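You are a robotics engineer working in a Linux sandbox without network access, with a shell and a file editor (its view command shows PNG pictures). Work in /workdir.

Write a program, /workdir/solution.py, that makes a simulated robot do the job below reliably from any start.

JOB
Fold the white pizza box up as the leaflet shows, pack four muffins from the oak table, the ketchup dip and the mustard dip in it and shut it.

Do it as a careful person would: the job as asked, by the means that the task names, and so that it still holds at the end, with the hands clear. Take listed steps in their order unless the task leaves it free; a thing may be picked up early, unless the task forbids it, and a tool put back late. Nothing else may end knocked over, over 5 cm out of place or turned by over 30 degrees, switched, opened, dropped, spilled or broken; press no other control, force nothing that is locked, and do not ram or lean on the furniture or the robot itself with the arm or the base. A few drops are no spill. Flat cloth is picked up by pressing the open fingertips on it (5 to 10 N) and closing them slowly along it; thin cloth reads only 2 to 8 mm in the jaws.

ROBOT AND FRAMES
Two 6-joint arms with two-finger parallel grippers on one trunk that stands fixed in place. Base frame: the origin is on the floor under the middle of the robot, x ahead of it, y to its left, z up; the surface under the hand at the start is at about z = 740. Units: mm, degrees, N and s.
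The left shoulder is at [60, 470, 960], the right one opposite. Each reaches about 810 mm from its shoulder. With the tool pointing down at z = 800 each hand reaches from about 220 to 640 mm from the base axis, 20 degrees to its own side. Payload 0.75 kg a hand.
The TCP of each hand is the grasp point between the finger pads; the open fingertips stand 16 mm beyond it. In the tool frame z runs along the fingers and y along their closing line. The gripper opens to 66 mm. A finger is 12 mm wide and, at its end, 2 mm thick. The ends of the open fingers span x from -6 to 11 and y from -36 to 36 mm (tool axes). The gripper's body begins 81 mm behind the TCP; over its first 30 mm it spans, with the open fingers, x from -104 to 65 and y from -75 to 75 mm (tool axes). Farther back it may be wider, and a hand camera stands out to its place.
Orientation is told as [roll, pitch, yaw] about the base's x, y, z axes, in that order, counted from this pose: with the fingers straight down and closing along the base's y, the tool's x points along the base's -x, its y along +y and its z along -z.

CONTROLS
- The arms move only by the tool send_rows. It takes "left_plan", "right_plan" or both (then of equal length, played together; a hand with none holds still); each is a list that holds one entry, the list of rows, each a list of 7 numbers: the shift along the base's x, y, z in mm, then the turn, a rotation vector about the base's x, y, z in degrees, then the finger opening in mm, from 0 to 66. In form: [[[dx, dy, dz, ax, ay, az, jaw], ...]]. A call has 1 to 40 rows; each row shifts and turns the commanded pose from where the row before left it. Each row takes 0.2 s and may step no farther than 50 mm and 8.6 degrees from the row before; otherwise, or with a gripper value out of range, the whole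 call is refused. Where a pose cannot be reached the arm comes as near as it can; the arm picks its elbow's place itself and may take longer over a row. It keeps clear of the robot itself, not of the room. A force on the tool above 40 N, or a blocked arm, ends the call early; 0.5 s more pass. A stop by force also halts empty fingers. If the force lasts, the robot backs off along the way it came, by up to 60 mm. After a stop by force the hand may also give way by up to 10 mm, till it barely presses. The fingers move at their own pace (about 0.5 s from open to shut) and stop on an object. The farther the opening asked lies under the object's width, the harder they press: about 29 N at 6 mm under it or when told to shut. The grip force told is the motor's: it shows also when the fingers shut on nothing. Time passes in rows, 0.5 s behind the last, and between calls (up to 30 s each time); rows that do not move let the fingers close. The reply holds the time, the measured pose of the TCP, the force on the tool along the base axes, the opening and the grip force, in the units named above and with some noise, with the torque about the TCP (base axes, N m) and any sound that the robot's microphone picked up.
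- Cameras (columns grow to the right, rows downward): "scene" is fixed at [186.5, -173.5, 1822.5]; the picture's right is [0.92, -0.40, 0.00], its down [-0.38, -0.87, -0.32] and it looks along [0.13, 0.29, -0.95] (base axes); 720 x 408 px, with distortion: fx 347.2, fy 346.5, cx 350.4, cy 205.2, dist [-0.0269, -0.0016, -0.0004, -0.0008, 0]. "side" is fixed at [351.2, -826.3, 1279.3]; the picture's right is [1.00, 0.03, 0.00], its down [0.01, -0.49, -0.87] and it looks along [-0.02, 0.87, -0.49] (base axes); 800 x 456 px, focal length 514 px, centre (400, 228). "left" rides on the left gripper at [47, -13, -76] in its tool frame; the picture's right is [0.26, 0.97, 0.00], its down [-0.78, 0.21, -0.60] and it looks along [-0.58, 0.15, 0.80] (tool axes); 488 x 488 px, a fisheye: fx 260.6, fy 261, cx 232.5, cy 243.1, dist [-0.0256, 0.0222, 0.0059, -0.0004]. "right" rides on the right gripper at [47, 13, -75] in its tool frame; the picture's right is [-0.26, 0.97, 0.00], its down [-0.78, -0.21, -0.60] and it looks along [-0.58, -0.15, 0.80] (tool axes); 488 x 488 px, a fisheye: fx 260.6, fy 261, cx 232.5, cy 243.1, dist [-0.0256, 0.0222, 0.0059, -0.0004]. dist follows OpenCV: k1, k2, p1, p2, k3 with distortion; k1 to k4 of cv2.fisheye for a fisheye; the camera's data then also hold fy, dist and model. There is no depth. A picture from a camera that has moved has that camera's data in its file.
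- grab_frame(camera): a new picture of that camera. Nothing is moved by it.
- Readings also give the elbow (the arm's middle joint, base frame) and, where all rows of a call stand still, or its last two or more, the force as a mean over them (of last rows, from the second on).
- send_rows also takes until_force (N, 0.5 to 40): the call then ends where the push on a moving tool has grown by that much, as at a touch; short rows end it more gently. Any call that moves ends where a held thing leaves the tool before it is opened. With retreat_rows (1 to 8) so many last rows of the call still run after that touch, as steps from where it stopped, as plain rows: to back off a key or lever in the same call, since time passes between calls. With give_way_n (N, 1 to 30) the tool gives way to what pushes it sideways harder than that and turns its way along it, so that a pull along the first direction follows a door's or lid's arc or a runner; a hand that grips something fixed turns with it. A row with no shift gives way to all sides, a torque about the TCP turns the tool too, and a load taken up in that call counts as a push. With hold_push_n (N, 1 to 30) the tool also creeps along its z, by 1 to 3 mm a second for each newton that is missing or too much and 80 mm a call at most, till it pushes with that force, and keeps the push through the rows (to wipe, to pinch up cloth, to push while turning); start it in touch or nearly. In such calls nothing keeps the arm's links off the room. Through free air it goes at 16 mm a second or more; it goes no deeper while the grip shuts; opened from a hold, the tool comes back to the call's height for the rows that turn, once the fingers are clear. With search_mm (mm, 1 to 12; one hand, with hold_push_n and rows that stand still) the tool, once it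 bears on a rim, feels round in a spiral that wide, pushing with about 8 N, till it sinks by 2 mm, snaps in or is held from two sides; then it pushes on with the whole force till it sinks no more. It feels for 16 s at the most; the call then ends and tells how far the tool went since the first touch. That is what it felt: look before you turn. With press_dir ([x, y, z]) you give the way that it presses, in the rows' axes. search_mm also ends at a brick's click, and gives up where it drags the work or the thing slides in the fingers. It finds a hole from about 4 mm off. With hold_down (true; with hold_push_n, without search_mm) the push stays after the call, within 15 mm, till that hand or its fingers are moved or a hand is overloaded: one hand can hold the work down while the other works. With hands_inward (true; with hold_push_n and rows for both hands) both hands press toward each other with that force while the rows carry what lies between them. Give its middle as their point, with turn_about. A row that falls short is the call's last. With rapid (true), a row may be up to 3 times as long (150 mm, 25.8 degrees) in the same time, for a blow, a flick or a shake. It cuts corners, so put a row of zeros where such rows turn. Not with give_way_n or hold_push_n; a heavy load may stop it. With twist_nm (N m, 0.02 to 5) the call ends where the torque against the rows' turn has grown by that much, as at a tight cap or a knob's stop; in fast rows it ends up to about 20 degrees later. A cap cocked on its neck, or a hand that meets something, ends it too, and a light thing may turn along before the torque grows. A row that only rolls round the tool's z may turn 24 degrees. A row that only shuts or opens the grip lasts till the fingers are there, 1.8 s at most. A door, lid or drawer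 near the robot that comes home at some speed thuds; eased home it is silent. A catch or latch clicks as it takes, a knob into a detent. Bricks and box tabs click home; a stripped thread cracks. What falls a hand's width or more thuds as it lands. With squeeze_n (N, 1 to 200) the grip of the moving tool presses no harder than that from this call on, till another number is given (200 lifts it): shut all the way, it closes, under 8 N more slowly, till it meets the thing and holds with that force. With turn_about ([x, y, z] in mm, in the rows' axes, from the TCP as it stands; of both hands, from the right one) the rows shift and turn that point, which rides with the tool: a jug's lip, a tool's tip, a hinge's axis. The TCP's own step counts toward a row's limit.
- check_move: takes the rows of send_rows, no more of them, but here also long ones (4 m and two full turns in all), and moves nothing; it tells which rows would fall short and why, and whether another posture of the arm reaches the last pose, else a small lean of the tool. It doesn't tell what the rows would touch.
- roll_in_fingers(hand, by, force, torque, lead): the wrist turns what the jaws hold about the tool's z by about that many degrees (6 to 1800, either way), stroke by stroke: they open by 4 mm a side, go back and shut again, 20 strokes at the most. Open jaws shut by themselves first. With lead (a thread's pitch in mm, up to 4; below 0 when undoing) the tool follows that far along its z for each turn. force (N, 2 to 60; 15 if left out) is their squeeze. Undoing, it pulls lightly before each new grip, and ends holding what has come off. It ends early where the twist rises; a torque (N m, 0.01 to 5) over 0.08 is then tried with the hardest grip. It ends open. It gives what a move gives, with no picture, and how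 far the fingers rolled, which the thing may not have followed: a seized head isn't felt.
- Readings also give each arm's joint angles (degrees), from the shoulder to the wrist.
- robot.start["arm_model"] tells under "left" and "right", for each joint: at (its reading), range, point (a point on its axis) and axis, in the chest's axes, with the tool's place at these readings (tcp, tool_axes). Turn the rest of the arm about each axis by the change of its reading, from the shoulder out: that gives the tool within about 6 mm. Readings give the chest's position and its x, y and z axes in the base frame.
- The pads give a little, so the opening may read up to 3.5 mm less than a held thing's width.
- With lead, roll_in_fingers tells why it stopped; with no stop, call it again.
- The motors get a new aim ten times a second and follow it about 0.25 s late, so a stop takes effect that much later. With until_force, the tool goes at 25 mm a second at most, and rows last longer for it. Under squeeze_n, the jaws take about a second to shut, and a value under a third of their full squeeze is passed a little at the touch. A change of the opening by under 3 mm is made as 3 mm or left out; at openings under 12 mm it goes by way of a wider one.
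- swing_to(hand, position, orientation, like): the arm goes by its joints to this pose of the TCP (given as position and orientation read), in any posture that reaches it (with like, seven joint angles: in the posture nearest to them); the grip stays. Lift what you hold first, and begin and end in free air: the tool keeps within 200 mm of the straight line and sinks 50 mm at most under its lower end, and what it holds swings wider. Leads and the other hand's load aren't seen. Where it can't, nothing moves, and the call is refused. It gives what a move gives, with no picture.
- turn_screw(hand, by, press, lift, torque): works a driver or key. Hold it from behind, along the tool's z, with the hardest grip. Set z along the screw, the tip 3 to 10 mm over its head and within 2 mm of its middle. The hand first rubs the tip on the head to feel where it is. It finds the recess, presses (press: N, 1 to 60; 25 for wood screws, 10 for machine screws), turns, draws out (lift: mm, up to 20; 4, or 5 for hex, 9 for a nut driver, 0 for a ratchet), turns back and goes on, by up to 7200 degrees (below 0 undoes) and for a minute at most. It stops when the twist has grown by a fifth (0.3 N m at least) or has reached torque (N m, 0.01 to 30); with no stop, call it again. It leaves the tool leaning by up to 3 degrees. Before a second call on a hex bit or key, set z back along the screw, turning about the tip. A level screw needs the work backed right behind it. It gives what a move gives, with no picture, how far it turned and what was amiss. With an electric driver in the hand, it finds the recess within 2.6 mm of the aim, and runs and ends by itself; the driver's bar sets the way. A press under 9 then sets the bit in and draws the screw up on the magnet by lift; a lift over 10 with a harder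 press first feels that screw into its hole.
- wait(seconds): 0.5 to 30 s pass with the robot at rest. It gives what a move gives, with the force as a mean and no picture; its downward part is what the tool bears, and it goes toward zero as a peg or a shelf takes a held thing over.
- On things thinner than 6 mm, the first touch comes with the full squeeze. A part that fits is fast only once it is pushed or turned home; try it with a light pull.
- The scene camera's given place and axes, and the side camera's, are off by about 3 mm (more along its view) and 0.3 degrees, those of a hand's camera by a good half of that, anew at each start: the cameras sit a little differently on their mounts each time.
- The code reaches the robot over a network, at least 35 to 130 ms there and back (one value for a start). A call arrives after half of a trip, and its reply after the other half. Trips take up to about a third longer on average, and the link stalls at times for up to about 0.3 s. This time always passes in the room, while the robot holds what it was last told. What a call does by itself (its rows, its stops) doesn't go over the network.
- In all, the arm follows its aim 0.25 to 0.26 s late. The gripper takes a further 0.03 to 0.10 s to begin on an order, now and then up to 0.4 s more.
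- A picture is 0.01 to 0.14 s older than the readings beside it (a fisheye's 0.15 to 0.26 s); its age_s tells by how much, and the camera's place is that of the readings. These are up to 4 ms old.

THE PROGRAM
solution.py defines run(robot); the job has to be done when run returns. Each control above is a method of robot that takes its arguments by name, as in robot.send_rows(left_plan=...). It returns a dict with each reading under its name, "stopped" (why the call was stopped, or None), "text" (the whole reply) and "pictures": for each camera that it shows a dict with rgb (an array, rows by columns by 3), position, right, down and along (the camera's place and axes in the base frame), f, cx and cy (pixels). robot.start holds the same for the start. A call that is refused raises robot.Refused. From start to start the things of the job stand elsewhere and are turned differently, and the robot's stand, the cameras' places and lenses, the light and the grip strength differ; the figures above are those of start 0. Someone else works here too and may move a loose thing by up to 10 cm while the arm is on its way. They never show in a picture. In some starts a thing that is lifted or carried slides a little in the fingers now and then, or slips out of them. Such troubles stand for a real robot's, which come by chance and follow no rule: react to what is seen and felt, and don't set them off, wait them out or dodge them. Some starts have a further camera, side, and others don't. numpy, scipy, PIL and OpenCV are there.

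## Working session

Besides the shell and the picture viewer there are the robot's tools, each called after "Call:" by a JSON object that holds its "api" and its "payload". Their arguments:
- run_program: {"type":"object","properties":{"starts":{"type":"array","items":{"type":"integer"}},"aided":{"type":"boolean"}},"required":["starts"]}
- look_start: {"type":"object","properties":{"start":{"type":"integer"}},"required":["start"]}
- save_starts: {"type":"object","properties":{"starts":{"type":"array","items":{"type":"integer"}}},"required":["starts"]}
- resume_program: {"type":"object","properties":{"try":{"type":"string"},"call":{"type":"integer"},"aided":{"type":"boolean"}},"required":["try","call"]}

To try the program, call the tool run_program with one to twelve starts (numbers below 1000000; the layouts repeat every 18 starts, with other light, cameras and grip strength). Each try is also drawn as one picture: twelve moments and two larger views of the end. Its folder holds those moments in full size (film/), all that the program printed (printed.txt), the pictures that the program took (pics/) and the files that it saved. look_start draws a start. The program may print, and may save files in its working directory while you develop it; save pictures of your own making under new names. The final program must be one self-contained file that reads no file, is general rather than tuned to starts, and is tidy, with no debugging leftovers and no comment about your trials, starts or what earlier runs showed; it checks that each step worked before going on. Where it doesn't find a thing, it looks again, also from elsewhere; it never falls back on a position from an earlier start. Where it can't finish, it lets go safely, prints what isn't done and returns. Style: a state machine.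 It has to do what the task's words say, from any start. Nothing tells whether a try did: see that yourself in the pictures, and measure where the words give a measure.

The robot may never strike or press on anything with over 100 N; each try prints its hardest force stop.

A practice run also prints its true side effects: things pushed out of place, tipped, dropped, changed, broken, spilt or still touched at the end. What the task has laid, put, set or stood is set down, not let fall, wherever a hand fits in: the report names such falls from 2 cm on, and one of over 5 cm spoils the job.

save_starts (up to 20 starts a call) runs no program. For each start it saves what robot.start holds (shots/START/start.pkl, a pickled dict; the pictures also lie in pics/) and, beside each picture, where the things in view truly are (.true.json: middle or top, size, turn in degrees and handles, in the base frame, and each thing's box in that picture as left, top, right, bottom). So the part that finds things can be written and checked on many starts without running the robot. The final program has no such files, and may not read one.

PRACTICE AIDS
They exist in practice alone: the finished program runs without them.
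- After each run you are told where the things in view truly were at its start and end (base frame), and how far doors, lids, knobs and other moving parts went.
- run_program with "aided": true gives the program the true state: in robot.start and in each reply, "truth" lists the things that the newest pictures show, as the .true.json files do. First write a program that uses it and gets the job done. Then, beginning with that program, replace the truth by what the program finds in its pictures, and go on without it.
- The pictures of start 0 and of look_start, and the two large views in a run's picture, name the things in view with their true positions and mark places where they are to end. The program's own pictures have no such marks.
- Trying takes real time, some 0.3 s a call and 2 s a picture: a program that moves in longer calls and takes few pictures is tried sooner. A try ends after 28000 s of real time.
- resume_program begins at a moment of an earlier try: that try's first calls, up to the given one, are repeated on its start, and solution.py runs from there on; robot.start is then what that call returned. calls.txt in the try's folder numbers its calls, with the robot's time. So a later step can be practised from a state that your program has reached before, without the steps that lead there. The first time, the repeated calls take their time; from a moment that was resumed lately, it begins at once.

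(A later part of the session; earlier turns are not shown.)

Call:
{"api": "run_program", "payload": {"starts": [101250,927253,783164,261579,905044,280643,791772,586807,209150,716319,367120,719561]}}

```text
start 101250: the program ran to its end; ended at 1048 s after 495 calls; force stops 0; side effects: none; picture: runs/096_start101250/film.png
truly, at the start (base frame, mm): white pizza box middle [354.0, 143.0, 741.0], turned 165.0 degrees; muffin middle [364.0, 443.0, 756.0], turned 12.0 degrees; white pizza box inside top [353.0, 141.0, 743.0], turned 165.0 degrees; muffin middle [558.0, 417.0, 756.0], turned 88.0 degrees; muffin middle [282.0, 470.0, 756.0], turned -60.0 degrees; muffin middle [441.0, 409.0, 756.0], turned 64.0 degrees; ketchup dip middle [370.0, -350.0, 755.0], turned 75.0 degrees; mustard dip middle [498.0, -168.0, 755.0], turned -37.0 degrees; spindle middle [475.0, -780.0, 824.0], turned -90.0 degrees; spindle holder middle [475.0, -780.0, 754.0], turned -90.0 degrees; white pizza box inner wall middle [404.0, 324.0, 741.0], turned to -0.0 degrees (shut 90.0, open 0.0); white pizza box right front ear middle [270.0, 292.0, 741.0], turned to -0.0 degrees (shut 90.0, open 0.0); white pizza box wall top middle [395.0, 294.0, 741.0], turned to -0.0 degrees (shut 90.0, open 0.0); white pizza box front wall middle [387.0, 263.0, 741.0], turned to -0.0 degrees (shut 90.0, open 0.0); sleeve middle [585.0, -795.0, 778.0], turned -90.0 degrees; ring burr middle [445.0, -870.0, 753.0], turned -90.0 degrees
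truly, at the end (base frame, mm): white pizza box middle [377.0, 23.0, 741.0], turned -176.0 degrees; muffin middle [428.0, 57.0, 759.0], turned 99.0 degrees; white pizza box inside top [377.0, 21.0, 743.0], turned -176.0 degrees; muffin middle [375.0, 56.0, 759.0], turned 78.0 degrees; muffin middle [325.0, -16.0, 759.0], turned 21.0 degrees; muffin middle [322.0, 50.0, 759.0], turned -55.0 degrees; ketchup dip middle [380.0, -14.0, 758.0], turned 58.0 degrees; mustard dip middle [434.0, -11.0, 758.0], turned -67.0 degrees; spindle middle [475.0, -780.0, 824.0], turned -90.0 degrees; spindle holder middle [475.0, -780.0, 754.0], turned -90.0 degrees; ring burr middle [445.0, -870.0, 753.0], turned -90.0 degrees; sleeve middle [585.0, -795.0, 778.0], turned -90.0 degrees
truly, parts that move: white pizza box inner wall turns from 90 (shut) to 0 (open) degrees: -0 at the start, -0 to 109.5 on the way, 85.9 at the end; white pizza box right front ear turns from 90 (shut) to 0 (open) degrees: -0 at the start, -12.9 to 149.2 on the way, 89.6 at the end; white pizza box wall top turns from 90 (shut) to 0 (open) degrees: -0 at the start, -0 to 96.8 on the way, 93.4 at the end; white pizza box front wall turns from 90 (shut) to 0 (open) degrees: -0 at the start, -0.1 to 90.4 on the way, 89.5 at the end; white pizza box lid flap turns from 90 (shut) to 0 (open) degrees: 0 at the start, -24.3 to 124.2 on the way, 85.8 at the end; white pizza box left side turns from 90 (shut) to 0 (open) degrees: 0 at the start, 0 to 146.7 on the way, 89.6 at the end; white pizza box left front ear turns from 90 (shut) to 0 (open) degrees: -0 at the start, -27.9 to 150.1 on the way, 89.6 at the end; white pizza box right side turns from 90 (shut) to 0 (open) degrees: 0 at the start, 0 to 146.2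 on the way, 89.6 at the end
The box is folded, packed and shut.

start 927253: the program ran to its end; ended at 973 s after 431 calls; force stops 0; side effects: none; picture: runs/096_start927253/film.png
truly, at the start (base frame, mm): white pizza box middle [326.0, -14.0, 741.0], turned 169.0 degrees; muffin middle [348.0, 310.0, 756.0], turned 7.0 degrees; white pizza box inside top [326.0, -15.0, 743.0], turned 169.0 degrees; muffin middle [493.0, 322.0, 756.0], turned 79.0 degrees; muffin middle [260.0, 289.0, 756.0], turned -43.0 degrees; muffin middle [420.0, 300.0, 756.0], turned 77.0 degrees; ketchup dip middle [595.0, -409.0, 755.0], turned -39.0 degrees; mustard dip middle [434.0, -567.0, 755.0], turned 48.0 degrees; white pizza box inner wall middle [363.0, 171.0, 741.0], turned to -0.0 degrees (shut 90.0, open 0.0); white pizza box wall top middle [357.0, 140.0, 741.0], turned to -0.0 degrees (shut 90.0, open 0.0); white pizza box front wall middle [351.0, 109.0, 741.0], turned to -0.0 degrees (shut 90.0, open 0.0); white pizza box back wall middle [302.0, -137.0, 741.0], turned to -0.0 degrees (shut 90.0, open 0.0); white pizza box left front ear middle [468.0, 83.0, 741.0], turned to -0.0 degrees (shut 90.0, open 0.0); white pizza box left back ear middle [420.0, -158.0, 741.0], turned to 0.0 degrees (shut 90.0, open 0.0); white pizza box lid middle [278.0, -254.0, 741.0], turned to 0.0 degrees (shut 90.0, open 0.0); white pizza box right back ear middle [185.0, -111.0, 741.0], turned to 0.0 degrees (shut 90.0, open 0.0)
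truly, at the end (base frame, mm): white pizza box middle [385.0, 24.0, 741.0], turned -177.0 degrees; muffin middle [438.0, 63.0, 759.0], turned 103.0 degrees; white pizza box inside top [385.0, 22.0, 743.0], turned -177.0 degrees; muffin middle [385.0, 60.0, 759.0], turned 105.0 degrees; muffin middle [335.0, -10.0, 759.0], turned 38.0 degrees; muffin middle [330.0, 57.0, 759.0], turned 3.0 degrees; ketchup dip middle [441.0, -5.0, 758.0], turned -42.0 degrees; mustard dip middle [389.0, -7.0, 758.0], turned 66.0 degrees
truly, parts that move: white pizza box inner wall turns from 90 (shut) to 0 (open) degrees: -0 at the start, -0 to 109.9 on the way, 94.2 at the end; white pizza box wall top turns from 90 (shut) to 0 (open) degrees: -0 at the start, -0 to 97.1 on the way, 85.1 at the end; white pizza box front wall turns from 90 (shut) to 0 (open) degrees: -0 at the start, -0.1 to 90.4 on the way, 89.5 at the end; white pizza box back wall turns from 90 (shut) to 0 (open) degrees: -0 at the start, -3.4 to 90.4 on the way, 87.8 at the end; white pizza box left front ear turns from 90 (shut) to 0 (open) degrees: -0 at the start, -27.9 to 148.1 on the way, 89.6 at the end; white pizza box left back ear turns from 90 (shut) to 0 (open) degrees: 0 at the start, -12.9 to 149.8 on the way, 89.5 at the end; white pizza box lid turns from 90 (shut) to 0 (open) degrees: 0 at the start, -3.5 to 93.5 on the way, 93.5 at the end; white pizza box right back ear turns from 90 (shut) to 0 (open) degrees: 0 at the start, -31.5 to 149.2 on the way, 89.5 at the end
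The box is folded, packed and shut.

start 783164: the program ran to its end; ended at 989 s after 447 calls; force stops 0; side effects: none; picture: runs/096_start783164/film.png
truly, at the start (base frame, mm): white pizza box middle [343.0, 114.0, 741.0], turned -145.0 degrees; muffin middle [529.0, 298.0, 756.0], turned 81.0 degrees; white pizza box inside top [344.0, 113.0, 743.0], turned -145.0 degrees; muffin middle [357.0, 425.0, 756.0], turned 19.0 degrees; muffin middle [276.0, 454.0, 756.0], turned -16.0 degrees; muffin middle [530.0, 465.0, 756.0], turned 105.0 degrees; ketchup dip middle [343.0, -387.0, 755.0], turned -171.0 degrees; mustard dip middle [521.0, -446.0, 755.0], turned -43.0 degrees; white pizza box left front ear middle [371.0, 283.0, 741.0], turned to -0.0 degrees (shut 90.0, open 0.0); white pizza box right back ear middle [314.0, -55.0, 741.0], turned to 0.0 degrees (shut 90.0, open 0.0); white pizza box back wall middle [414.0, 11.0, 741.0], turned to -0.0 degrees (shut 90.0, open 0.0); white pizza box right side middle [244.0, 46.0, 741.0], turned to 0.0 degrees (shut 90.0, open 0.0); white pizza box right lid wing middle [395.0, -153.0, 741.0], turned to 0.0 degrees (shut 90.0, open 0.0); white pizza box lid middle [483.0, -87.0, 741.0], turned to 0.0 degrees (shut 90.0, open 0.0); white pizza box left side middle [441.0, 183.0, 741.0], turned to 0.0 degrees (shut 90.0, open 0.0); white pizza box wall top middle [253.0, 243.0, 741.0], turned to -0.0 degrees (shut 90.0, open 0.0)
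truly, at the end (base frame, mm): white pizza box middle [379.0, 23.0, 741.0], turned -177.0 degrees; muffin middle [431.0, 62.0, 759.0], turned 105.0 degrees; white pizza box inside top [379.0, 22.0, 743.0], turned -177.0 degrees; muffin middle [373.0, 61.0, 759.0], turned 109.0 degrees; muffin middle [330.0, -9.0, 759.0], turned 32.0 degrees; muffin middle [321.0, 57.0, 759.0], turned -8.0 degrees; ketchup dip middle [381.0, -6.0, 758.0], turned 175.0 degrees; mustard dip middle [434.0, -8.0, 758.0], turned -42.0 degrees; spindle middle [475.0, -780.0, 824.0], turned -90.0 degrees; spindle holder middle [475.0, -780.0, 754.0], turned -90.0 degrees; ring burr middle [445.0, -870.0, 753.0], turned -90.0 degrees; sleeve middle [585.0, -795.0, 778.0], turned -90.0 degrees
truly, parts that move: white pizza box left front ear turns from 90 (shut) to 0 (open) degrees: -0 at the start, -32.4 to 149 on the way, 89.6 at the end; white pizza box right back ear turns from 90 (shut) to 0 (open) degrees: 0 at the start, -27 to 149.1 on the way, 89.5 at the end; white pizza box back wall turns from 90 (shut) to 0 (open) degrees: -0 at the start, -1.9 to 90.4 on the way, 87.8 at the end; white pizza box right side turns from 90 (shut) to 0 (open) degrees: 0 at the start, 0 to 146 on the way, 89.7 at the end; white pizza box right lid wing turns from 90 (shut) to 0 (open) degrees: 0 at the start, 0 to 147.3 on the way, 88.2 at the end; white pizza box lid turns from 90 (shut) to 0 (open) degrees: 0 at the start, -4.8 to 93.3 on the way, 93.3 at the end; white pizza box left side turns from 90 (shut) to 0 (open) degrees: 0 at the start, 0 to 148 on the way, 89.8 at the end; white pizza box wall top turns from 90 (shut) to 0 (open) degrees: -0 at the start, -0 to 97 on the way, 88 at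 the end
The box is folded, packed and shut.

start 261579: the program ran to its end; ended at 1008 s after 478 calls; force stops 0; side effects: none; picture: runs/096_start261579/film.png
truly, at the start (base frame, mm): white pizza box middle [397.0, -93.0, 741.0], turned 168.0 degrees; muffin middle [253.0, 158.0, 756.0], turned -21.0 degrees; white pizza box inside top [397.0, -94.0, 743.0], turned 168.0 degrees; muffin middle [251.0, 236.0, 756.0], turned -14.0 degrees; muffin middle [428.0, 232.0, 756.0], turned 82.0 degrees; muffin middle [563.0, 242.0, 756.0], turned 133.0 degrees; ketchup dip middle [576.0, -496.0, 755.0], turned 85.0 degrees; mustard dip middle [487.0, -502.0, 755.0], turned -18.0 degrees; white pizza box left back ear middle [490.0, -237.0, 741.0], turned to 0.0 degrees (shut 90.0, open 0.0); white pizza box back wall middle [372.0, -215.0, 741.0], turned to -0.0 degrees (shut 90.0, open 0.0); white pizza box right front ear middle [305.0, 52.0, 741.0], turned to -0.0 degrees (shut 90.0, open 0.0); white pizza box left lid wing middle [454.0, -359.0, 741.0], turned to 0.0 degrees (shut 90.0, open 0.0); white pizza box wall top middle [429.0, 61.0, 741.0], turned to -0.0 degrees (shut 90.0, open 0.0); white pizza box inner wall middle [436.0, 92.0, 741.0], turned to -0.0 degrees (shut 90.0, open 0.0); white pizza box front wall middle [423.0, 30.0, 741.0], turned to -0.0 degrees (shut 90.0, open 0.0); white pizza box lid middle [348.0, -333.0, 741.0], turned to 0.0 degrees (shut 90.0, open 0.0)
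truly, at the end (base frame, mm): white pizza box middle [384.0, 20.0, 741.0], turned -177.0 degrees; muffin middle [331.0, -17.0, 759.0], turned -50.0 degrees; white pizza box inside top [384.0, 18.0, 743.0], turned -177.0 degrees; muffin middle [382.0, 54.0, 759.0], turned 117.0 degrees; muffin middle [437.0, 56.0, 759.0], turned 160.0 degrees; muffin middle [329.0, 51.0, 759.0], turned 129.0 degrees; ketchup dip middle [441.0, -13.0, 758.0], turned 90.0 degrees; mustard dip middle [386.0, -15.0, 758.0], turned -11.0 degrees
truly, parts that move: white pizza box left back ear turns from 90 (shut) to 0 (open) degrees: 0 at the start, -12.9 to 149.5 on the way, 89.5 at the end; white pizza box back wall turns from 90 (shut) to 0 (open) degrees: -0 at the start, -1.6 to 90.4 on the way, 87.8 at the end; white pizza box right front ear turns from 90 (shut) to 0 (open) degrees: -0 at the start, -13.7 to 149.1 on the way, 89.6 at the end; white pizza box left lid wing turns from 90 (shut) to 0 (open) degrees: 0 at the start, 0 to 147 on the way, 88.2 at the end; white pizza box wall top turns from 90 (shut) to 0 (open) degrees: -0 at the start, -0 to 97 on the way, 89.5 at the end; white pizza box inner wall turns from 90 (shut) to 0 (open) degrees: -0 at the start, -0 to 109.8 on the way, 89.8 at the end; white pizza box front wall turns from 90 (shut) to 0 (open) degrees: -0 at the start, -0.1 to 90.4 on the way, 89.5 at the end; white pizza box lid turns from 90 (shut) to 0 (open) degrees: 0 at the start, -2.6 to 93.5 on the way, 93.5 at the end
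The box is folded, packed and shut.

start 905044: the program ran to its end; ended at 980 s after 419 calls; force stops 0; side effects: none; picture: runs/096_start905044/film.png
truly, at the start (base frame, mm): white pizza box middle [400.0, 115.0, 741.0], turned 175.0 degrees; muffin middle [606.0, 378.0, 756.0], turned 129.0 degrees; white pizza box inside top [400.0, 113.0, 743.0], turned 175.0 degrees; muffin middle [495.0, 370.0, 756.0], turned 60.0 degrees; muffin middle [330.0, 407.0, 756.0], turned -29.0 degrees; muffin middle [416.0, 418.0, 756.0], turned 14.0 degrees; ketchup dip middle [380.0, -469.0, 755.0], turned 65.0 degrees; mustard dip middle [643.0, -231.0, 755.0], turned -150.0 degrees; white pizza box inner wall middle [417.0, 303.0, 741.0], turned to -0.0 degrees (shut 90.0, open 0.0); white pizza box wall top middle [414.0, 271.0, 741.0], turned to -0.0 degrees (shut 90.0, open 0.0); white pizza box front wall middle [411.0, 240.0, 741.0], turned to -0.0 degrees (shut 90.0, open 0.0); white pizza box right front ear middle [291.0, 247.0, 741.0], turned to -0.0 degrees (shut 90.0, open 0.0); white pizza box right back ear middle [270.0, 3.0, 741.0], turned to 0.0 degrees (shut 90.0, open 0.0); white pizza box left front ear middle [530.0, 227.0, 741.0], turned to -0.0 degrees (shut 90.0, open 0.0); white pizza box right lid wing middle [270.0, -124.0, 741.0], turned to 0.0 degrees (shut 90.0, open 0.0); white pizza box back wall middle [389.0, -10.0, 741.0], turned to -0.0 degrees (shut 90.0, open 0.0)
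truly, at the end (base frame, mm): white pizza box middle [376.0, 21.0, 741.0], turned -177.0 degrees; muffin middle [427.0, 59.0, 759.0], turned 142.0 degrees; white pizza box inside top [376.0, 19.0, 743.0], turned -177.0 degrees; muffin middle [373.0, 56.0, 759.0], turned 76.0 degrees; muffin middle [324.0, -14.0, 759.0], turned 25.0 degrees; muffin middle [320.0, 53.0, 759.0], turned -13.0 degrees; ketchup dip middle [378.0, -12.0, 758.0], turned 67.0 degrees; mustard dip middle [433.0, -10.0, 758.0], turned -169.0 degrees; spindle middle [525.0, -830.0, 824.0], turned -90.0 degrees; spindle holder middle [525.0, -830.0, 754.0], turned -90.0 degrees
truly, parts that move: white pizza box inner wall turns from 90 (shut) to 0 (open) degrees: -0 at the start, -0 to 109.9 on the way, 89.9 at the end; white pizza box wall top turns from 90 (shut) to 0 (open) degrees: -0 at the start, -0 to 96.9 on the way, 89.3 at the end; white pizza box front wall turns from 90 (shut) to 0 (open) degrees: -0 at the start, -0.1 to 90.4 on the way, 89.5 at the end; white pizza box right front ear turns from 90 (shut) to 0 (open) degrees: -0 at the start, -27.5 to 149.1 on the way, 89.6 at the end; white pizza box right back ear turns from 90 (shut) to 0 (open) degrees: 0 at the start, -27.5 to 148.9 on the way, 89.6 at the end; white pizza box left front ear turns from 90 (shut) to 0 (open) degrees: -0 at the start, -28.1 to 148.9 on the way, 89.6 at the end; white pizza box right lid wing turns from 90 (shut) to 0 (open) degrees: 0 at the start, -0.2 to 147.7 on the way, 88.2 at the end; white pizza box back wall turns from 90 (shut) to 0 (open) degrees: -0 at the start, -2.5 to 90.4 on the way, 87.9 at the end
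The box is folded, packed and shut.

start 280643: the program ran to its end; ended at 1008 s after 447 calls; force stops 0; side effects: none; picture: runs/096_start280643/film.png
truly, at the start (base frame, mm): white pizza box middle [401.0, -60.0, 741.0], turned -178.0 degrees; muffin middle [404.0, 212.0, 756.0], turned 18.0 degrees; white pizza box inside top [401.0, -62.0, 743.0], turned -178.0 degrees; muffin middle [663.0, 143.0, 756.0], turned 95.0 degrees; muffin middle [322.0, 257.0, 756.0], turned -54.0 degrees; muffin middle [407.0, 297.0, 756.0], turned 29.0 degrees; ketchup dip middle [584.0, -420.0, 755.0], turned -91.0 degrees; mustard dip middle [389.0, -519.0, 755.0], turned -53.0 degrees; white pizza box back wall middle [406.0, -185.0, 741.0], turned to -0.0 degrees (shut 90.0, open 0.0); white pizza box right back ear middle [286.0, -188.0, 741.0], turned to 0.0 degrees (shut 90.0, open 0.0); white pizza box lid middle [411.0, -305.0, 741.0], turned to 0.0 degrees (shut 90.0, open 0.0); white pizza box right lid wing middle [302.0, -314.0, 741.0], turned to 0.0 degrees (shut 90.0, open 0.0); white pizza box inner wall middle [394.0, 128.0, 741.0], turned to -0.0 degrees (shut 90.0, open 0.0); white pizza box wall top middle [395.0, 97.0, 741.0], turned to -0.0 degrees (shut 90.0, open 0.0); white pizza box right side middle [281.0, -65.0, 741.0], turned to 0.0 degrees (shut 90.0, open 0.0); white pizza box front wall middle [396.0, 65.0, 741.0], turned to -0.0 degrees (shut 90.0, open 0.0)
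truly, at the end (base frame, mm): white pizza box middle [371.0, 25.0, 741.0], turned -176.0 degrees; muffin middle [368.0, 60.0, 759.0], turned 59.0 degrees; white pizza box inside top [371.0, 24.0, 743.0], turned -176.0 degrees; muffin middle [312.0, 56.0, 759.0], turned -10.0 degrees; muffin middle [420.0, 62.0, 759.0], turned 127.0 degrees; muffin middle [318.0, -10.0, 759.0], turned 60.0 degrees; ketchup dip middle [429.0, -7.0, 758.0], turned -93.0 degrees; mustard dip middle [376.0, -10.0, 758.0], turned -41.0 degrees
truly, parts that move: white pizza box back wall turns from 90 (shut) to 0 (open) degrees: -0 at the start, -2.3 to 90.4 on the way, 87.8 at the end; white pizza box right back ear turns from 90 (shut) to 0 (open) degrees: 0 at the start, -27.9 to 148.8 on the way, 89.5 at the end; white pizza box lid turns from 90 (shut) to 0 (open) degrees: 0 at the start, -3.4 to 93.4 on the way, 93.4 at the end; white pizza box right lid wing turns from 90 (shut) to 0 (open) degrees: 0 at the start, 0 to 147.8 on the way, 88.2 at the end; white pizza box inner wall turns from 90 (shut) to 0 (open) degrees: -0 at the start, -0 to 109.9 on the way, 89.9 at the end; white pizza box wall top turns from 90 (shut) to 0 (open) degrees: -0 at the start, -0 to 96.8 on the way, 89.3 at the end; white pizza box right side turns from 90 (shut) to 0 (open) degrees: 0 at the start, 0 to 146.8 on the way, 89.5 at the end; white pizza box front wall turns from 90 (shut) to 0 (open) degrees: -0 at the start, -0.1 to 90.5 on the way, 89.5 at the end
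The box is folded, packed and shut.

start 791772: the program ran to its end; ended at 987 s after 458 calls; force stops 0; side effects: none; picture: runs/096_start791772/film.png
truly, at the start (base frame, mm): white pizza box middle [452.0, -42.0, 741.0], turned -157.0 degrees; muffin middle [406.0, 318.0, 756.0], turned -16.0 degrees; white pizza box inside top [452.0, -43.0, 743.0], turned -157.0 degrees; muffin middle [320.0, 248.0, 756.0], turned -38.0 degrees; muffin middle [605.0, 174.0, 756.0], turned 95.0 degrees; muffin middle [491.0, 292.0, 756.0], turned 85.0 degrees; ketchup dip middle [466.0, -539.0, 755.0], turned 125.0 degrees; mustard dip middle [361.0, -521.0, 755.0], turned -153.0 degrees; white pizza box right front ear middle [293.0, 25.0, 741.0], turned to -0.0 degrees (shut 90.0, open 0.0); white pizza box right side middle [341.0, -88.0, 741.0], turned to 0.0 degrees (shut 90.0, open 0.0); white pizza box inner wall middle [378.0, 132.0, 741.0], turned to -0.0 degrees (shut 90.0, open 0.0); white pizza box wall top middle [391.0, 103.0, 741.0], turned to -0.0 degrees (shut 90.0, open 0.0); white pizza box front wall middle [403.0, 74.0, 741.0], turned to -0.0 degrees (shut 90.0, open 0.0); white pizza box right back ear middle [389.0, -201.0, 741.0], turned to 0.0 degrees (shut 90.0, open 0.0); white pizza box back wall middle [500.0, -157.0, 741.0], turned to -0.0 degrees (shut 90.0, open 0.0); white pizza box left front ear middle [515.0, 118.0, 741.0], turned to -0.0 degrees (shut 90.0, open 0.0)
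truly, at the end (base frame, mm): white pizza box middle [382.0, 28.0, 741.0], turned -177.0 degrees; muffin middle [325.0, 61.0, 759.0], turned 7.0 degrees; white pizza box inside top [382.0, 26.0, 743.0], turned -177.0 degrees; muffin middle [437.0, 66.0, 759.0], turned 127.0 degrees; muffin middle [381.0, 62.0, 759.0], turned 110.0 degrees; muffin middle [329.0, -8.0, 759.0], turned 11.0 degrees; ketchup dip middle [438.0, -4.0, 758.0], turned 137.0 degrees; mustard dip middle [384.0, -7.0, 758.0], turned -140.0 degrees
truly, parts that move: white pizza box right front ear turns from 90 (shut) to 0 (open) degrees: -0 at the start, -15.3 to 149.5 on the way, 89.6 at the end; white pizza box right side turns from 90 (shut) to 0 (open) degrees: 0 at the start, 0 to 147.6 on the way, 89.7 at the end; white pizza box inner wall turns from 90 (shut) to 0 (open) degrees: -0 at the start, -0 to 109.9 on the way, 90.1 at the end; white pizza box wall top turns from 90 (shut) to 0 (open) degrees: -0 at the start, -0 to 96.9 on the way, 89.2 at the end; white pizza box front wall turns from 90 (shut) to 0 (open) degrees: -0 at the start, -0.1 to 90.5 on the way, 89.5 at the end; white pizza box right back ear turns from 90 (shut) to 0 (open) degrees: 0 at the start, -30.9 to 149.2 on the way, 89.5 at the end; white pizza box back wall turns from 90 (shut) to 0 (open) degrees: -0 at the start, -2.4 to 90.4 on the way, 87.8 at the end; white pizza box left front ear turns from 90 (shut) to 0 (open) degrees: -0 at the start, -27.9 to 148.6 on the way, 89.6 at the end
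The box is folded, packed and shut.

start 586807: the program ran to its end; ended at 991 s after 443 calls; force stops 0; side effects: none; picture: runs/096_start586807/film.png
truly, at the start (base frame, mm): white pizza box middle [427.0, 12.0, 741.0], turned 170.0 degrees; muffin middle [497.0, 316.0, 756.0], turned 43.0 degrees; white pizza box inside top [426.0, 10.0, 743.0], turned 170.0 degrees; muffin middle [667.0, 250.0, 756.0], turned 84.0 degrees; muffin middle [414.0, 299.0, 756.0], turned -7.0 degrees; muffin middle [313.0, 298.0, 756.0], turned -37.0 degrees; ketchup dip middle [508.0, -447.0, 755.0], turned 77.0 degrees; mustard dip middle [554.0, -552.0, 755.0], turned 59.0 degrees; white pizza box right back ear middle [287.0, -88.0, 741.0], turned to 0.0 degrees (shut 90.0, open 0.0); white pizza box back wall middle [404.0, -112.0, 741.0], turned to -0.0 degrees (shut 90.0, open 0.0); white pizza box right front ear middle [330.0, 153.0, 741.0], turned to -0.0 degrees (shut 90.0, open 0.0); white pizza box wall top middle [455.0, 166.0, 741.0], turned to -0.0 degrees (shut 90.0, open 0.0); white pizza box inner wall middle [460.0, 197.0, 741.0], turned to -0.0 degrees (shut 90.0, open 0.0); white pizza box front wall middle [449.0, 135.0, 741.0], turned to -0.0 degrees (shut 90.0, open 0.0); white pizza box right lid wing middle [275.0, -214.0, 741.0], turned to 0.0 degrees (shut 90.0, open 0.0); white pizza box lid middle [383.0, -230.0, 741.0], turned to 0.0 degrees (shut 90.0, open 0.0)
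truly, at the end (base frame, mm): white pizza box middle [386.0, 25.0, 741.0], turned -176.0 degrees; muffin middle [438.0, 65.0, 759.0], turned 107.0 degrees; white pizza box inside top [386.0, 24.0, 743.0], turned -176.0 degrees; muffin middle [385.0, 62.0, 759.0], turned 61.0 degrees; muffin middle [335.0, -9.0, 759.0], turned 23.0 degrees; muffin middle [331.0, 58.0, 759.0], turned 1.0 degrees; ketchup dip middle [389.0, -9.0, 758.0], turned 78.0 degrees; mustard dip middle [443.0, -4.0, 758.0], turned 71.0 degrees
truly, parts that move: white pizza box right back ear turns from 90 (shut) to 0 (open) degrees: 0 at the start, -27.9 to 149.4 on the way, 89.5 at the end; white pizza box back wall turns from 90 (shut) to 0 (open) degrees: -0 at the start, -2.1 to 90.4 on the way, 87.8 at the end; white pizza box right front ear turns from 90 (shut) to 0 (open) degrees: -0 at the start, -27.9 to 149.1 on the way, 89.6 at the end; white pizza box wall top turns from 90 (shut) to 0 (open) degrees: -0 at the start, -0 to 97 on the way, 89.1 at the end; white pizza box inner wall turns from 90 (shut) to 0 (open) degrees: -0 at the start, -0 to 109.6 on the way, 90.2 at the end; white pizza box front wall turns from 90 (shut) to 0 (open) degrees: -0 at the start, -0.1 to 90.4 on the way, 89.5 at the end; white pizza box right lid wing turns from 90 (shut) to 0 (open) degrees: 0 at the start, 0 to 147.5 on the way, 88.3 at the end; white pizza box lid turns from 90 (shut) to 0 (open) degrees: 0 at the start, -3.6 to 93.6 on the way, 93.6 at the end
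The box is folded, packed and shut.

start 209150: the program ran to its end; ended at 1000 s after 470 calls; force stops 0; side effects: none; picture: runs/096_start209150/film.png
truly, at the start (base frame, mm): white pizza box middle [405.0, -1.0, 741.0], turned 140.0 degrees; muffin middle [349.0, 233.0, 756.0], turned 25.0 degrees; white pizza box inside top [404.0, -2.0, 743.0], turned 140.0 degrees; muffin middle [549.0, 245.0, 756.0], turned 92.0 degrees; muffin middle [445.0, 265.0, 756.0], turned 67.0 degrees; muffin middle [242.0, 238.0, 756.0], turned -39.0 degrees; ketchup dip middle [500.0, -440.0, 755.0], turned -43.0 degrees; mustard dip middle [482.0, -595.0, 755.0], turned -84.0 degrees; white pizza box back wall middle [325.0, -97.0, 741.0], turned to -0.0 degrees (shut 90.0, open 0.0); white pizza box lid middle [249.0, -190.0, 741.0], turned to 0.0 degrees (shut 90.0, open 0.0); white pizza box left back ear middle [419.0, -172.0, 741.0], turned to 0.0 degrees (shut 90.0, open 0.0); white pizza box left lid wing middle [331.0, -263.0, 741.0], turned to 0.0 degrees (shut 90.0, open 0.0); white pizza box right side middle [312.0, 76.0, 741.0], turned to 0.0 degrees (shut 90.0, open 0.0); white pizza box right back ear middle [234.0, -19.0, 741.0], turned to 0.0 degrees (shut 90.0, open 0.0); white pizza box right lid wing middle [162.0, -123.0, 741.0], turned to 0.0 degrees (shut 90.0, open 0.0); white pizza box right front ear middle [391.0, 170.0, 741.0], turned to -0.0 degrees (shut 90.0, open 0.0)
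truly, at the end (base frame, mm): white pizza box middle [380.0, 16.0, 741.0], turned -178.0 degrees; muffin middle [326.0, -18.0, 759.0], turned 67.0 degrees; white pizza box inside top [380.0, 14.0, 743.0], turned -178.0 degrees; muffin middle [379.0, 53.0, 759.0], turned 97.0 degrees; muffin middle [433.0, 51.0, 759.0], turned 121.0 degrees; muffin middle [325.0, 50.0, 759.0], turned -15.0 degrees; ketchup dip middle [434.0, -17.0, 758.0], turned -45.0 degrees; mustard dip middle [378.0, -18.0, 758.0], turned -66.0 degrees
truly, parts that move: white pizza box back wall turns from 90 (shut) to 0 (open) degrees: -0 at the start, -2.2 to 90.4 on the way, 87.8 at the end; white pizza box lid turns from 90 (shut) to 0 (open) degrees: 0 at the start, -3.6 to 93.4 on the way, 93.3 at the end; white pizza box left back ear turns from 90 (shut) to 0 (open) degrees: 0 at the start, -16.4 to 150.1 on the way, 89.5 at the end; white pizza box left lid wing turns from 90 (shut) to 0 (open) degrees: 0 at the start, -0.2 to 147 on the way, 88.2 at the end; white pizza box right side turns from 90 (shut) to 0 (open) degrees: 0 at the start, 0 to 146.9 on the way, 89.6 at the end; white pizza box right back ear turns from 90 (shut) to 0 (open) degrees: 0 at the start, -27.9 to 149.1 on the way, 89.5 at the end; white pizza box right lid wing turns from 90 (shut) to 0 (open) degrees: 0 at the start, 0 to 146.6 on the way, 88.2 at the end; white pizza box right front ear turns from 90 (shut) to 0 (open) degrees: -0 at the start, -27.9 to 149.3 on the way, 89.6 at the end
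The box is folded, packed and shut.

start 716319: the program ran to its end; ended at 1056 s after 479 calls; force stops 0; side effects: none; picture: runs/096_start716319/film.png
truly, at the start (base frame, mm): white pizza box middle [429.0, 92.0, 741.0], turned 176.0 degrees; muffin middle [238.0, 367.0, 756.0], turned -42.0 degrees; white pizza box inside top [429.0, 90.0, 743.0], turned 176.0 degrees; muffin middle [571.0, 343.0, 756.0], turned 78.0 degrees; muffin middle [442.0, 392.0, 756.0], turned 61.0 degrees; muffin middle [368.0, 365.0, 756.0], turned 8.0 degrees; ketchup dip middle [501.0, -332.0, 755.0], turned -119.0 degrees; mustard dip middle [326.0, -380.0, 755.0], turned 131.0 degrees; white pizza box right back ear middle [301.0, -22.0, 741.0], turned to 0.0 degrees (shut 90.0, open 0.0); white pizza box right front ear middle [318.0, 223.0, 741.0], turned to -0.0 degrees (shut 90.0, open 0.0); white pizza box right side middle [309.0, 100.0, 741.0], turned to 0.0 degrees (shut 90.0, open 0.0); white pizza box right lid wing middle [303.0, -149.0, 741.0], turned to 0.0 degrees (shut 90.0, open 0.0); white pizza box back wall middle [421.0, -33.0, 741.0], turned to -0.0 degrees (shut 90.0, open 0.0); white pizza box front wall middle [438.0, 217.0, 741.0], turned to -0.0 degrees (shut 90.0, open 0.0); white pizza box wall top middle [440.0, 249.0, 741.0], turned to -0.0 degrees (shut 90.0, open 0.0); white pizza box inner wall middle [442.0, 280.0, 741.0], turned to -0.0 degrees (shut 90.0, open 0.0)
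truly, at the end (base frame, mm): white pizza box middle [382.0, 29.0, 741.0], turned -175.0 degrees; muffin middle [432.0, 71.0, 759.0], turned 103.0 degrees; white pizza box inside top [382.0, 28.0, 743.0], turned -175.0 degrees; muffin middle [380.0, 67.0, 759.0], turned 78.0 degrees; muffin middle [332.0, -7.0, 759.0], turned 32.0 degrees; muffin middle [326.0, 60.0, 759.0], turned -68.0 degrees; ketchup dip middle [438.0, -1.0, 758.0], turned -132.0 degrees; mustard dip middle [384.0, -4.0, 758.0], turned 117.0 degrees; spindle middle [475.0, -830.0, 824.0], turned -90.0 degrees; spindle holder middle [475.0, -830.0, 754.0], turned -90.0 degrees
truly, parts that move: white pizza box right back ear turns from 90 (shut) to 0 (open) degrees: 0 at the start, -24.2 to 149.3 on the way, 89.5 at the end; white pizza box right front ear turns from 90 (shut) to 0 (open) degrees: -0 at the start, -24.2 to 149 on the way, 89.6 at the end; white pizza box right side turns from 90 (shut) to 0 (open) degrees: 0 at the start, 0 to 145.1 on the way, 89.5 at the end; white pizza box right lid wing turns from 90 (shut) to 0 (open) degrees: 0 at the start, -0.1 to 146.8 on the way, 88.2 at the end; white pizza box back wall turns from 90 (shut) to 0 (open) degrees: -0 at the start, -2.6 to 90.4 on the way, 87.8 at the end; white pizza box front wall turns from 90 (shut) to 0 (open) degrees: -0 at the start, -0.1 to 90.5 on the way, 89.5 at the end; white pizza box wall top turns from 90 (shut) to 0 (open) degrees: -0 at the start, -0 to 96.7 on the way, 87.9 at the end; white pizza box inner wall turns from 90 (shut) to 0 (open) degrees: -0 at the start, -0 to 109.7 on the way, 91.4 at the end
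The box is folded, packed and shut.

start 367120: the program ran to its end; ended at 1051 s after 489 calls; force stops 1, the hardest at 40 N; side effects: none; picture: runs/096_start367120/film.png
truly, at the start (base frame, mm): white pizza box middle [347.0, 45.0, 741.0], turned -151.0 degrees; muffin middle [393.0, 314.0, 756.0], turned 35.0 degrees; white pizza box inside top [348.0, 44.0, 743.0], turned -151.0 degrees; muffin middle [618.0, 333.0, 756.0], turned 116.0 degrees; muffin middle [364.0, 424.0, 756.0], turned 2.0 degrees; muffin middle [268.0, 350.0, 756.0], turned -39.0 degrees; ketchup dip middle [316.0, -349.0, 755.0], turned 68.0 degrees; mustard dip middle [390.0, -469.0, 755.0], turned -54.0 degrees; white pizza box left front ear middle [391.0, 211.0, 742.0], turned to -0.0 degrees (shut 90.0, open 0.0); white pizza box right back ear middle [303.0, -120.0, 742.0], turned to 0.0 degrees (shut 90.0, open 0.0); white pizza box right side middle [242.0, -14.0, 742.0], turned to 0.0 degrees (shut 90.0, open 0.0); white pizza box back wall middle [408.0, -64.0, 741.0], turned to 0.0 degrees (shut 90.0, open 0.0); white pizza box left side middle [451.0, 105.0, 741.0], turned to 0.0 degrees (shut 90.0, open 0.0); white pizza box inner wall middle [254.0, 209.0, 742.0], turned to 0.0 degrees (shut 90.0, open 0.0); white pizza box wall top middle [269.0, 182.0, 742.0], turned to -0.0 degrees (shut 90.0, open 0.0); white pizza box right lid wing middle [374.0, -225.0, 742.0], turned to 0.0 degrees (shut 90.0, open 0.0)
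truly, at the end (base frame, mm): white pizza box middle [385.0, 27.0, 741.0], turned -177.0 degrees; muffin middle [438.0, 66.0, 759.0], turned 133.0 degrees; white pizza box inside top [385.0, 25.0, 743.0], turned -177.0 degrees; muffin middle [383.0, 65.0, 759.0], turned 62.0 degrees; muffin middle [332.0, -8.0, 759.0], turned 14.0 degrees; muffin middle [328.0, 59.0, 759.0], turned -6.0 degrees; ketchup dip middle [388.0, -8.0, 758.0], turned 46.0 degrees; mustard dip middle [441.0, -2.0, 758.0], turned -51.0 degrees; spindle middle [475.0, -830.0, 824.0], turned -90.0 degrees; spindle holder middle [475.0, -830.0, 754.0], turned -90.0 degrees
truly, parts that move: white pizza box left front ear turns from 90 (shut) to 0 (open) degrees: -0 at the start, -41.9 to 148.8 on the way, 89.6 at the end; white pizza box right back ear turns from 90 (shut) to 0 (open) degrees: 0 at the start, -25.2 to 149.5 on the way, 89.5 at the end; white pizza box right side turns from 90 (shut) to 0 (open) degrees: 0 at the start, 0 to 145.4 on the way, 89.5 at the end; white pizza box back wall turns from 90 (shut) to 0 (open) degrees: 0 at the start, -3.3 to 90.4 on the way, 87.8 at the end; white pizza box left side turns from 90 (shut) to 0 (open) degrees: 0 at the start, 0 to 150.3 on the way, 89.5 at the end; white pizza box inner wall turns from 90 (shut) to 0 (open) degrees: 0 at the start, 0 to 110 on the way, 90.7 at the end; white pizza box wall top turns from 90 (shut) to 0 (open) degrees: -0 at the start, -0 to 96.9 on the way, 88.6 at the end; white pizza box right lid wing turns from 90 (shut) to 0 (open) degrees: 0 at the start, 0 to 147.7 on the way, 88.2 at the end
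The box is folded, packed and shut.

start 719561: the program ran to its end; ended at 1053 s after 481 calls; force stops 0; side effects: none; picture: runs/096_start719561/film.png
truly, at the start (base frame, mm): white pizza box middle [459.0, -15.0, 741.0], turned -170.0 degrees; muffin middle [497.0, 273.0, 756.0], turned 61.0 degrees; white pizza box inside top [460.0, -17.0, 743.0], turned -170.0 degrees; muffin middle [684.0, 236.0, 756.0], turned 75.0 degrees; muffin middle [301.0, 244.0, 756.0], turned -57.0 degrees; muffin middle [381.0, 267.0, 756.0], turned 14.0 degrees; ketchup dip middle [300.0, -363.0, 755.0], turned 75.0 degrees; mustard dip middle [444.0, -500.0, 755.0], turned -125.0 degrees; white pizza box inner wall middle [427.0, 171.0, 741.0], turned to -0.0 degrees (shut 90.0, open 0.0); white pizza box wall top middle [432.0, 140.0, 741.0], turned to -0.0 degrees (shut 90.0, open 0.0); white pizza box front wall middle [438.0, 108.0, 741.0], turned to -0.0 degrees (shut 90.0, open 0.0); white pizza box right front ear middle [320.0, 85.0, 741.0], turned to -0.0 degrees (shut 90.0, open 0.0); white pizza box left front ear middle [556.0, 127.0, 741.0], turned to -0.0 degrees (shut 90.0, open 0.0); white pizza box right side middle [341.0, -36.0, 741.0], turned to 0.0 degrees (shut 90.0, open 0.0); white pizza box left side middle [578.0, 6.0, 741.0], turned to 0.0 degrees (shut 90.0, open 0.0); white pizza box right back ear middle [363.0, -157.0, 741.0], turned to 0.0 degrees (shut 90.0, open 0.0)
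truly, at the end (base frame, mm): white pizza box middle [386.0, 26.0, 741.0], turned -176.0 degrees; muffin middle [383.0, 62.0, 759.0], turned 85.0 degrees; white pizza box inside top [386.0, 24.0, 743.0], turned -176.0 degrees; muffin middle [334.0, -10.0, 759.0], turned 51.0 degrees; muffin middle [328.0, 58.0, 759.0], turned -8.0 degrees; muffin middle [436.0, 65.0, 759.0], turned 100.0 degrees; ketchup dip middle [443.0, -7.0, 758.0], turned 54.0 degrees; mustard dip middle [387.0, -9.0, 758.0], turned -116.0 degrees
truly, parts that move: white pizza box inner wall turns from 90 (shut) to 0 (open) degrees: -0 at the start, -0 to 109.5 on the way, 87.9 at the end; white pizza box wall top turns from 90 (shut) to 0 (open) degrees: -0 at the start, -0 to 96.8 on the way, 91.4 at the end; white pizza box front wall turns from 90 (shut) to 0 (open) degrees: -0 at the start, -0.1 to 90.4 on the way, 89.5 at the end; white pizza box right front ear turns from 90 (shut) to 0 (open) degrees: -0 at the start, -25.6 to 149 on the way, 89.6 at the end; white pizza box left front ear turns from 90 (shut) to 0 (open) degrees: -0 at the start, -28.9 to 148.9 on the way, 89.6 at the end; white pizza box right side turns from 90 (shut) to 0 (open) degrees: 0 at the start, 0 to 145.5 on the way, 89.5 at the end; white pizza box left side turns from 90 (shut) to 0 (open) degrees: 0 at the start, 0 to 147.2 on the way, 89.5 at the end; white pizza box right back ear turns from 90 (shut) to 0 (open) degrees: 0 at the start, -25.6 to 149.1 on the way, 89.5 at the end
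The box is folded, packed and shut.
```

```bash
cd /workdir; python3 - <<'E'
import random, glob
used={int(d.split('start')[-1]) for d in glob.glob('runs/*start*')}|{int(d.split('/')[-1]) for d in glob.glob('shots/*') if d.split('/')[-1].isdigit()}
for n in (540012, 333013, 612014, 279015, 846016, 414017):
    print(n, n%18, n in used)
E
awk '{printf "%s:%s ", $1, substr($4,1,2)}' runs/096_start367120/calls.txt | cut -c300-1300
```

```text
540012 12 False
333013 13 False
612014 14 False
279015 15 False
846016 16 False
414017 17 False
:sw 53:wa 54:gr 55:gr 56:gr 57:se 58:se 59:se 60:se 61:se 62:sw 63:se 64:sw 65:wa 66:gr 67:gr 68:gr 69:se 70:se 71:se 72:se 73:se 74:sw 75:se 76:sw 77:wa 78:gr 79:gr 80:gr 81:se 82:sw 83:se 84:sw 85:wa 86:gr 87:gr 88:gr 89:se 90:se 91:se 92:se 93:se 94:se 95:se 96:se 97:se 98:se 99:se 100:se 101:sw 102:sw 103:gr 104:sw 105:sw 106:gr 107:se 108:sw 109:se 110:sw 111:wa 112:gr 113:gr 114:gr 115:se 116:se 117:se 118:se 119:se 120:sw 121:se 122:sw 123:wa 124:gr 125:gr 126:gr 127:se 128:sw 129:se 130:sw 131:wa 132:gr 133:gr 134:gr 135:se 136:se 137:se 138:se 139:wa 140:se 141:se 142:wa 143:gr 144:gr 145:gr 146:se 147:sw 148:se 149:sw 150:wa 151:gr 152:gr 153:gr 154:se 155:se 156:se 157:se 158:se 159:se 160:se 161:se 162:se 163:wa 164:se 165:se 166:wa 167:gr 168:gr 169:gr 170:se 171:sw 172:se 173:sw 174:wa 175:gr 176:gr 177:gr 178:se 179:se 180:se 181:sw 182:se 183:se 184:se 185:wa 186:se 187:se 188:sw 189:se 190:se 191:se 192:se 193:wa 194:se 195:se 196:se 197:sw 198:se 199:sw 200:wa 201:gr 2
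```

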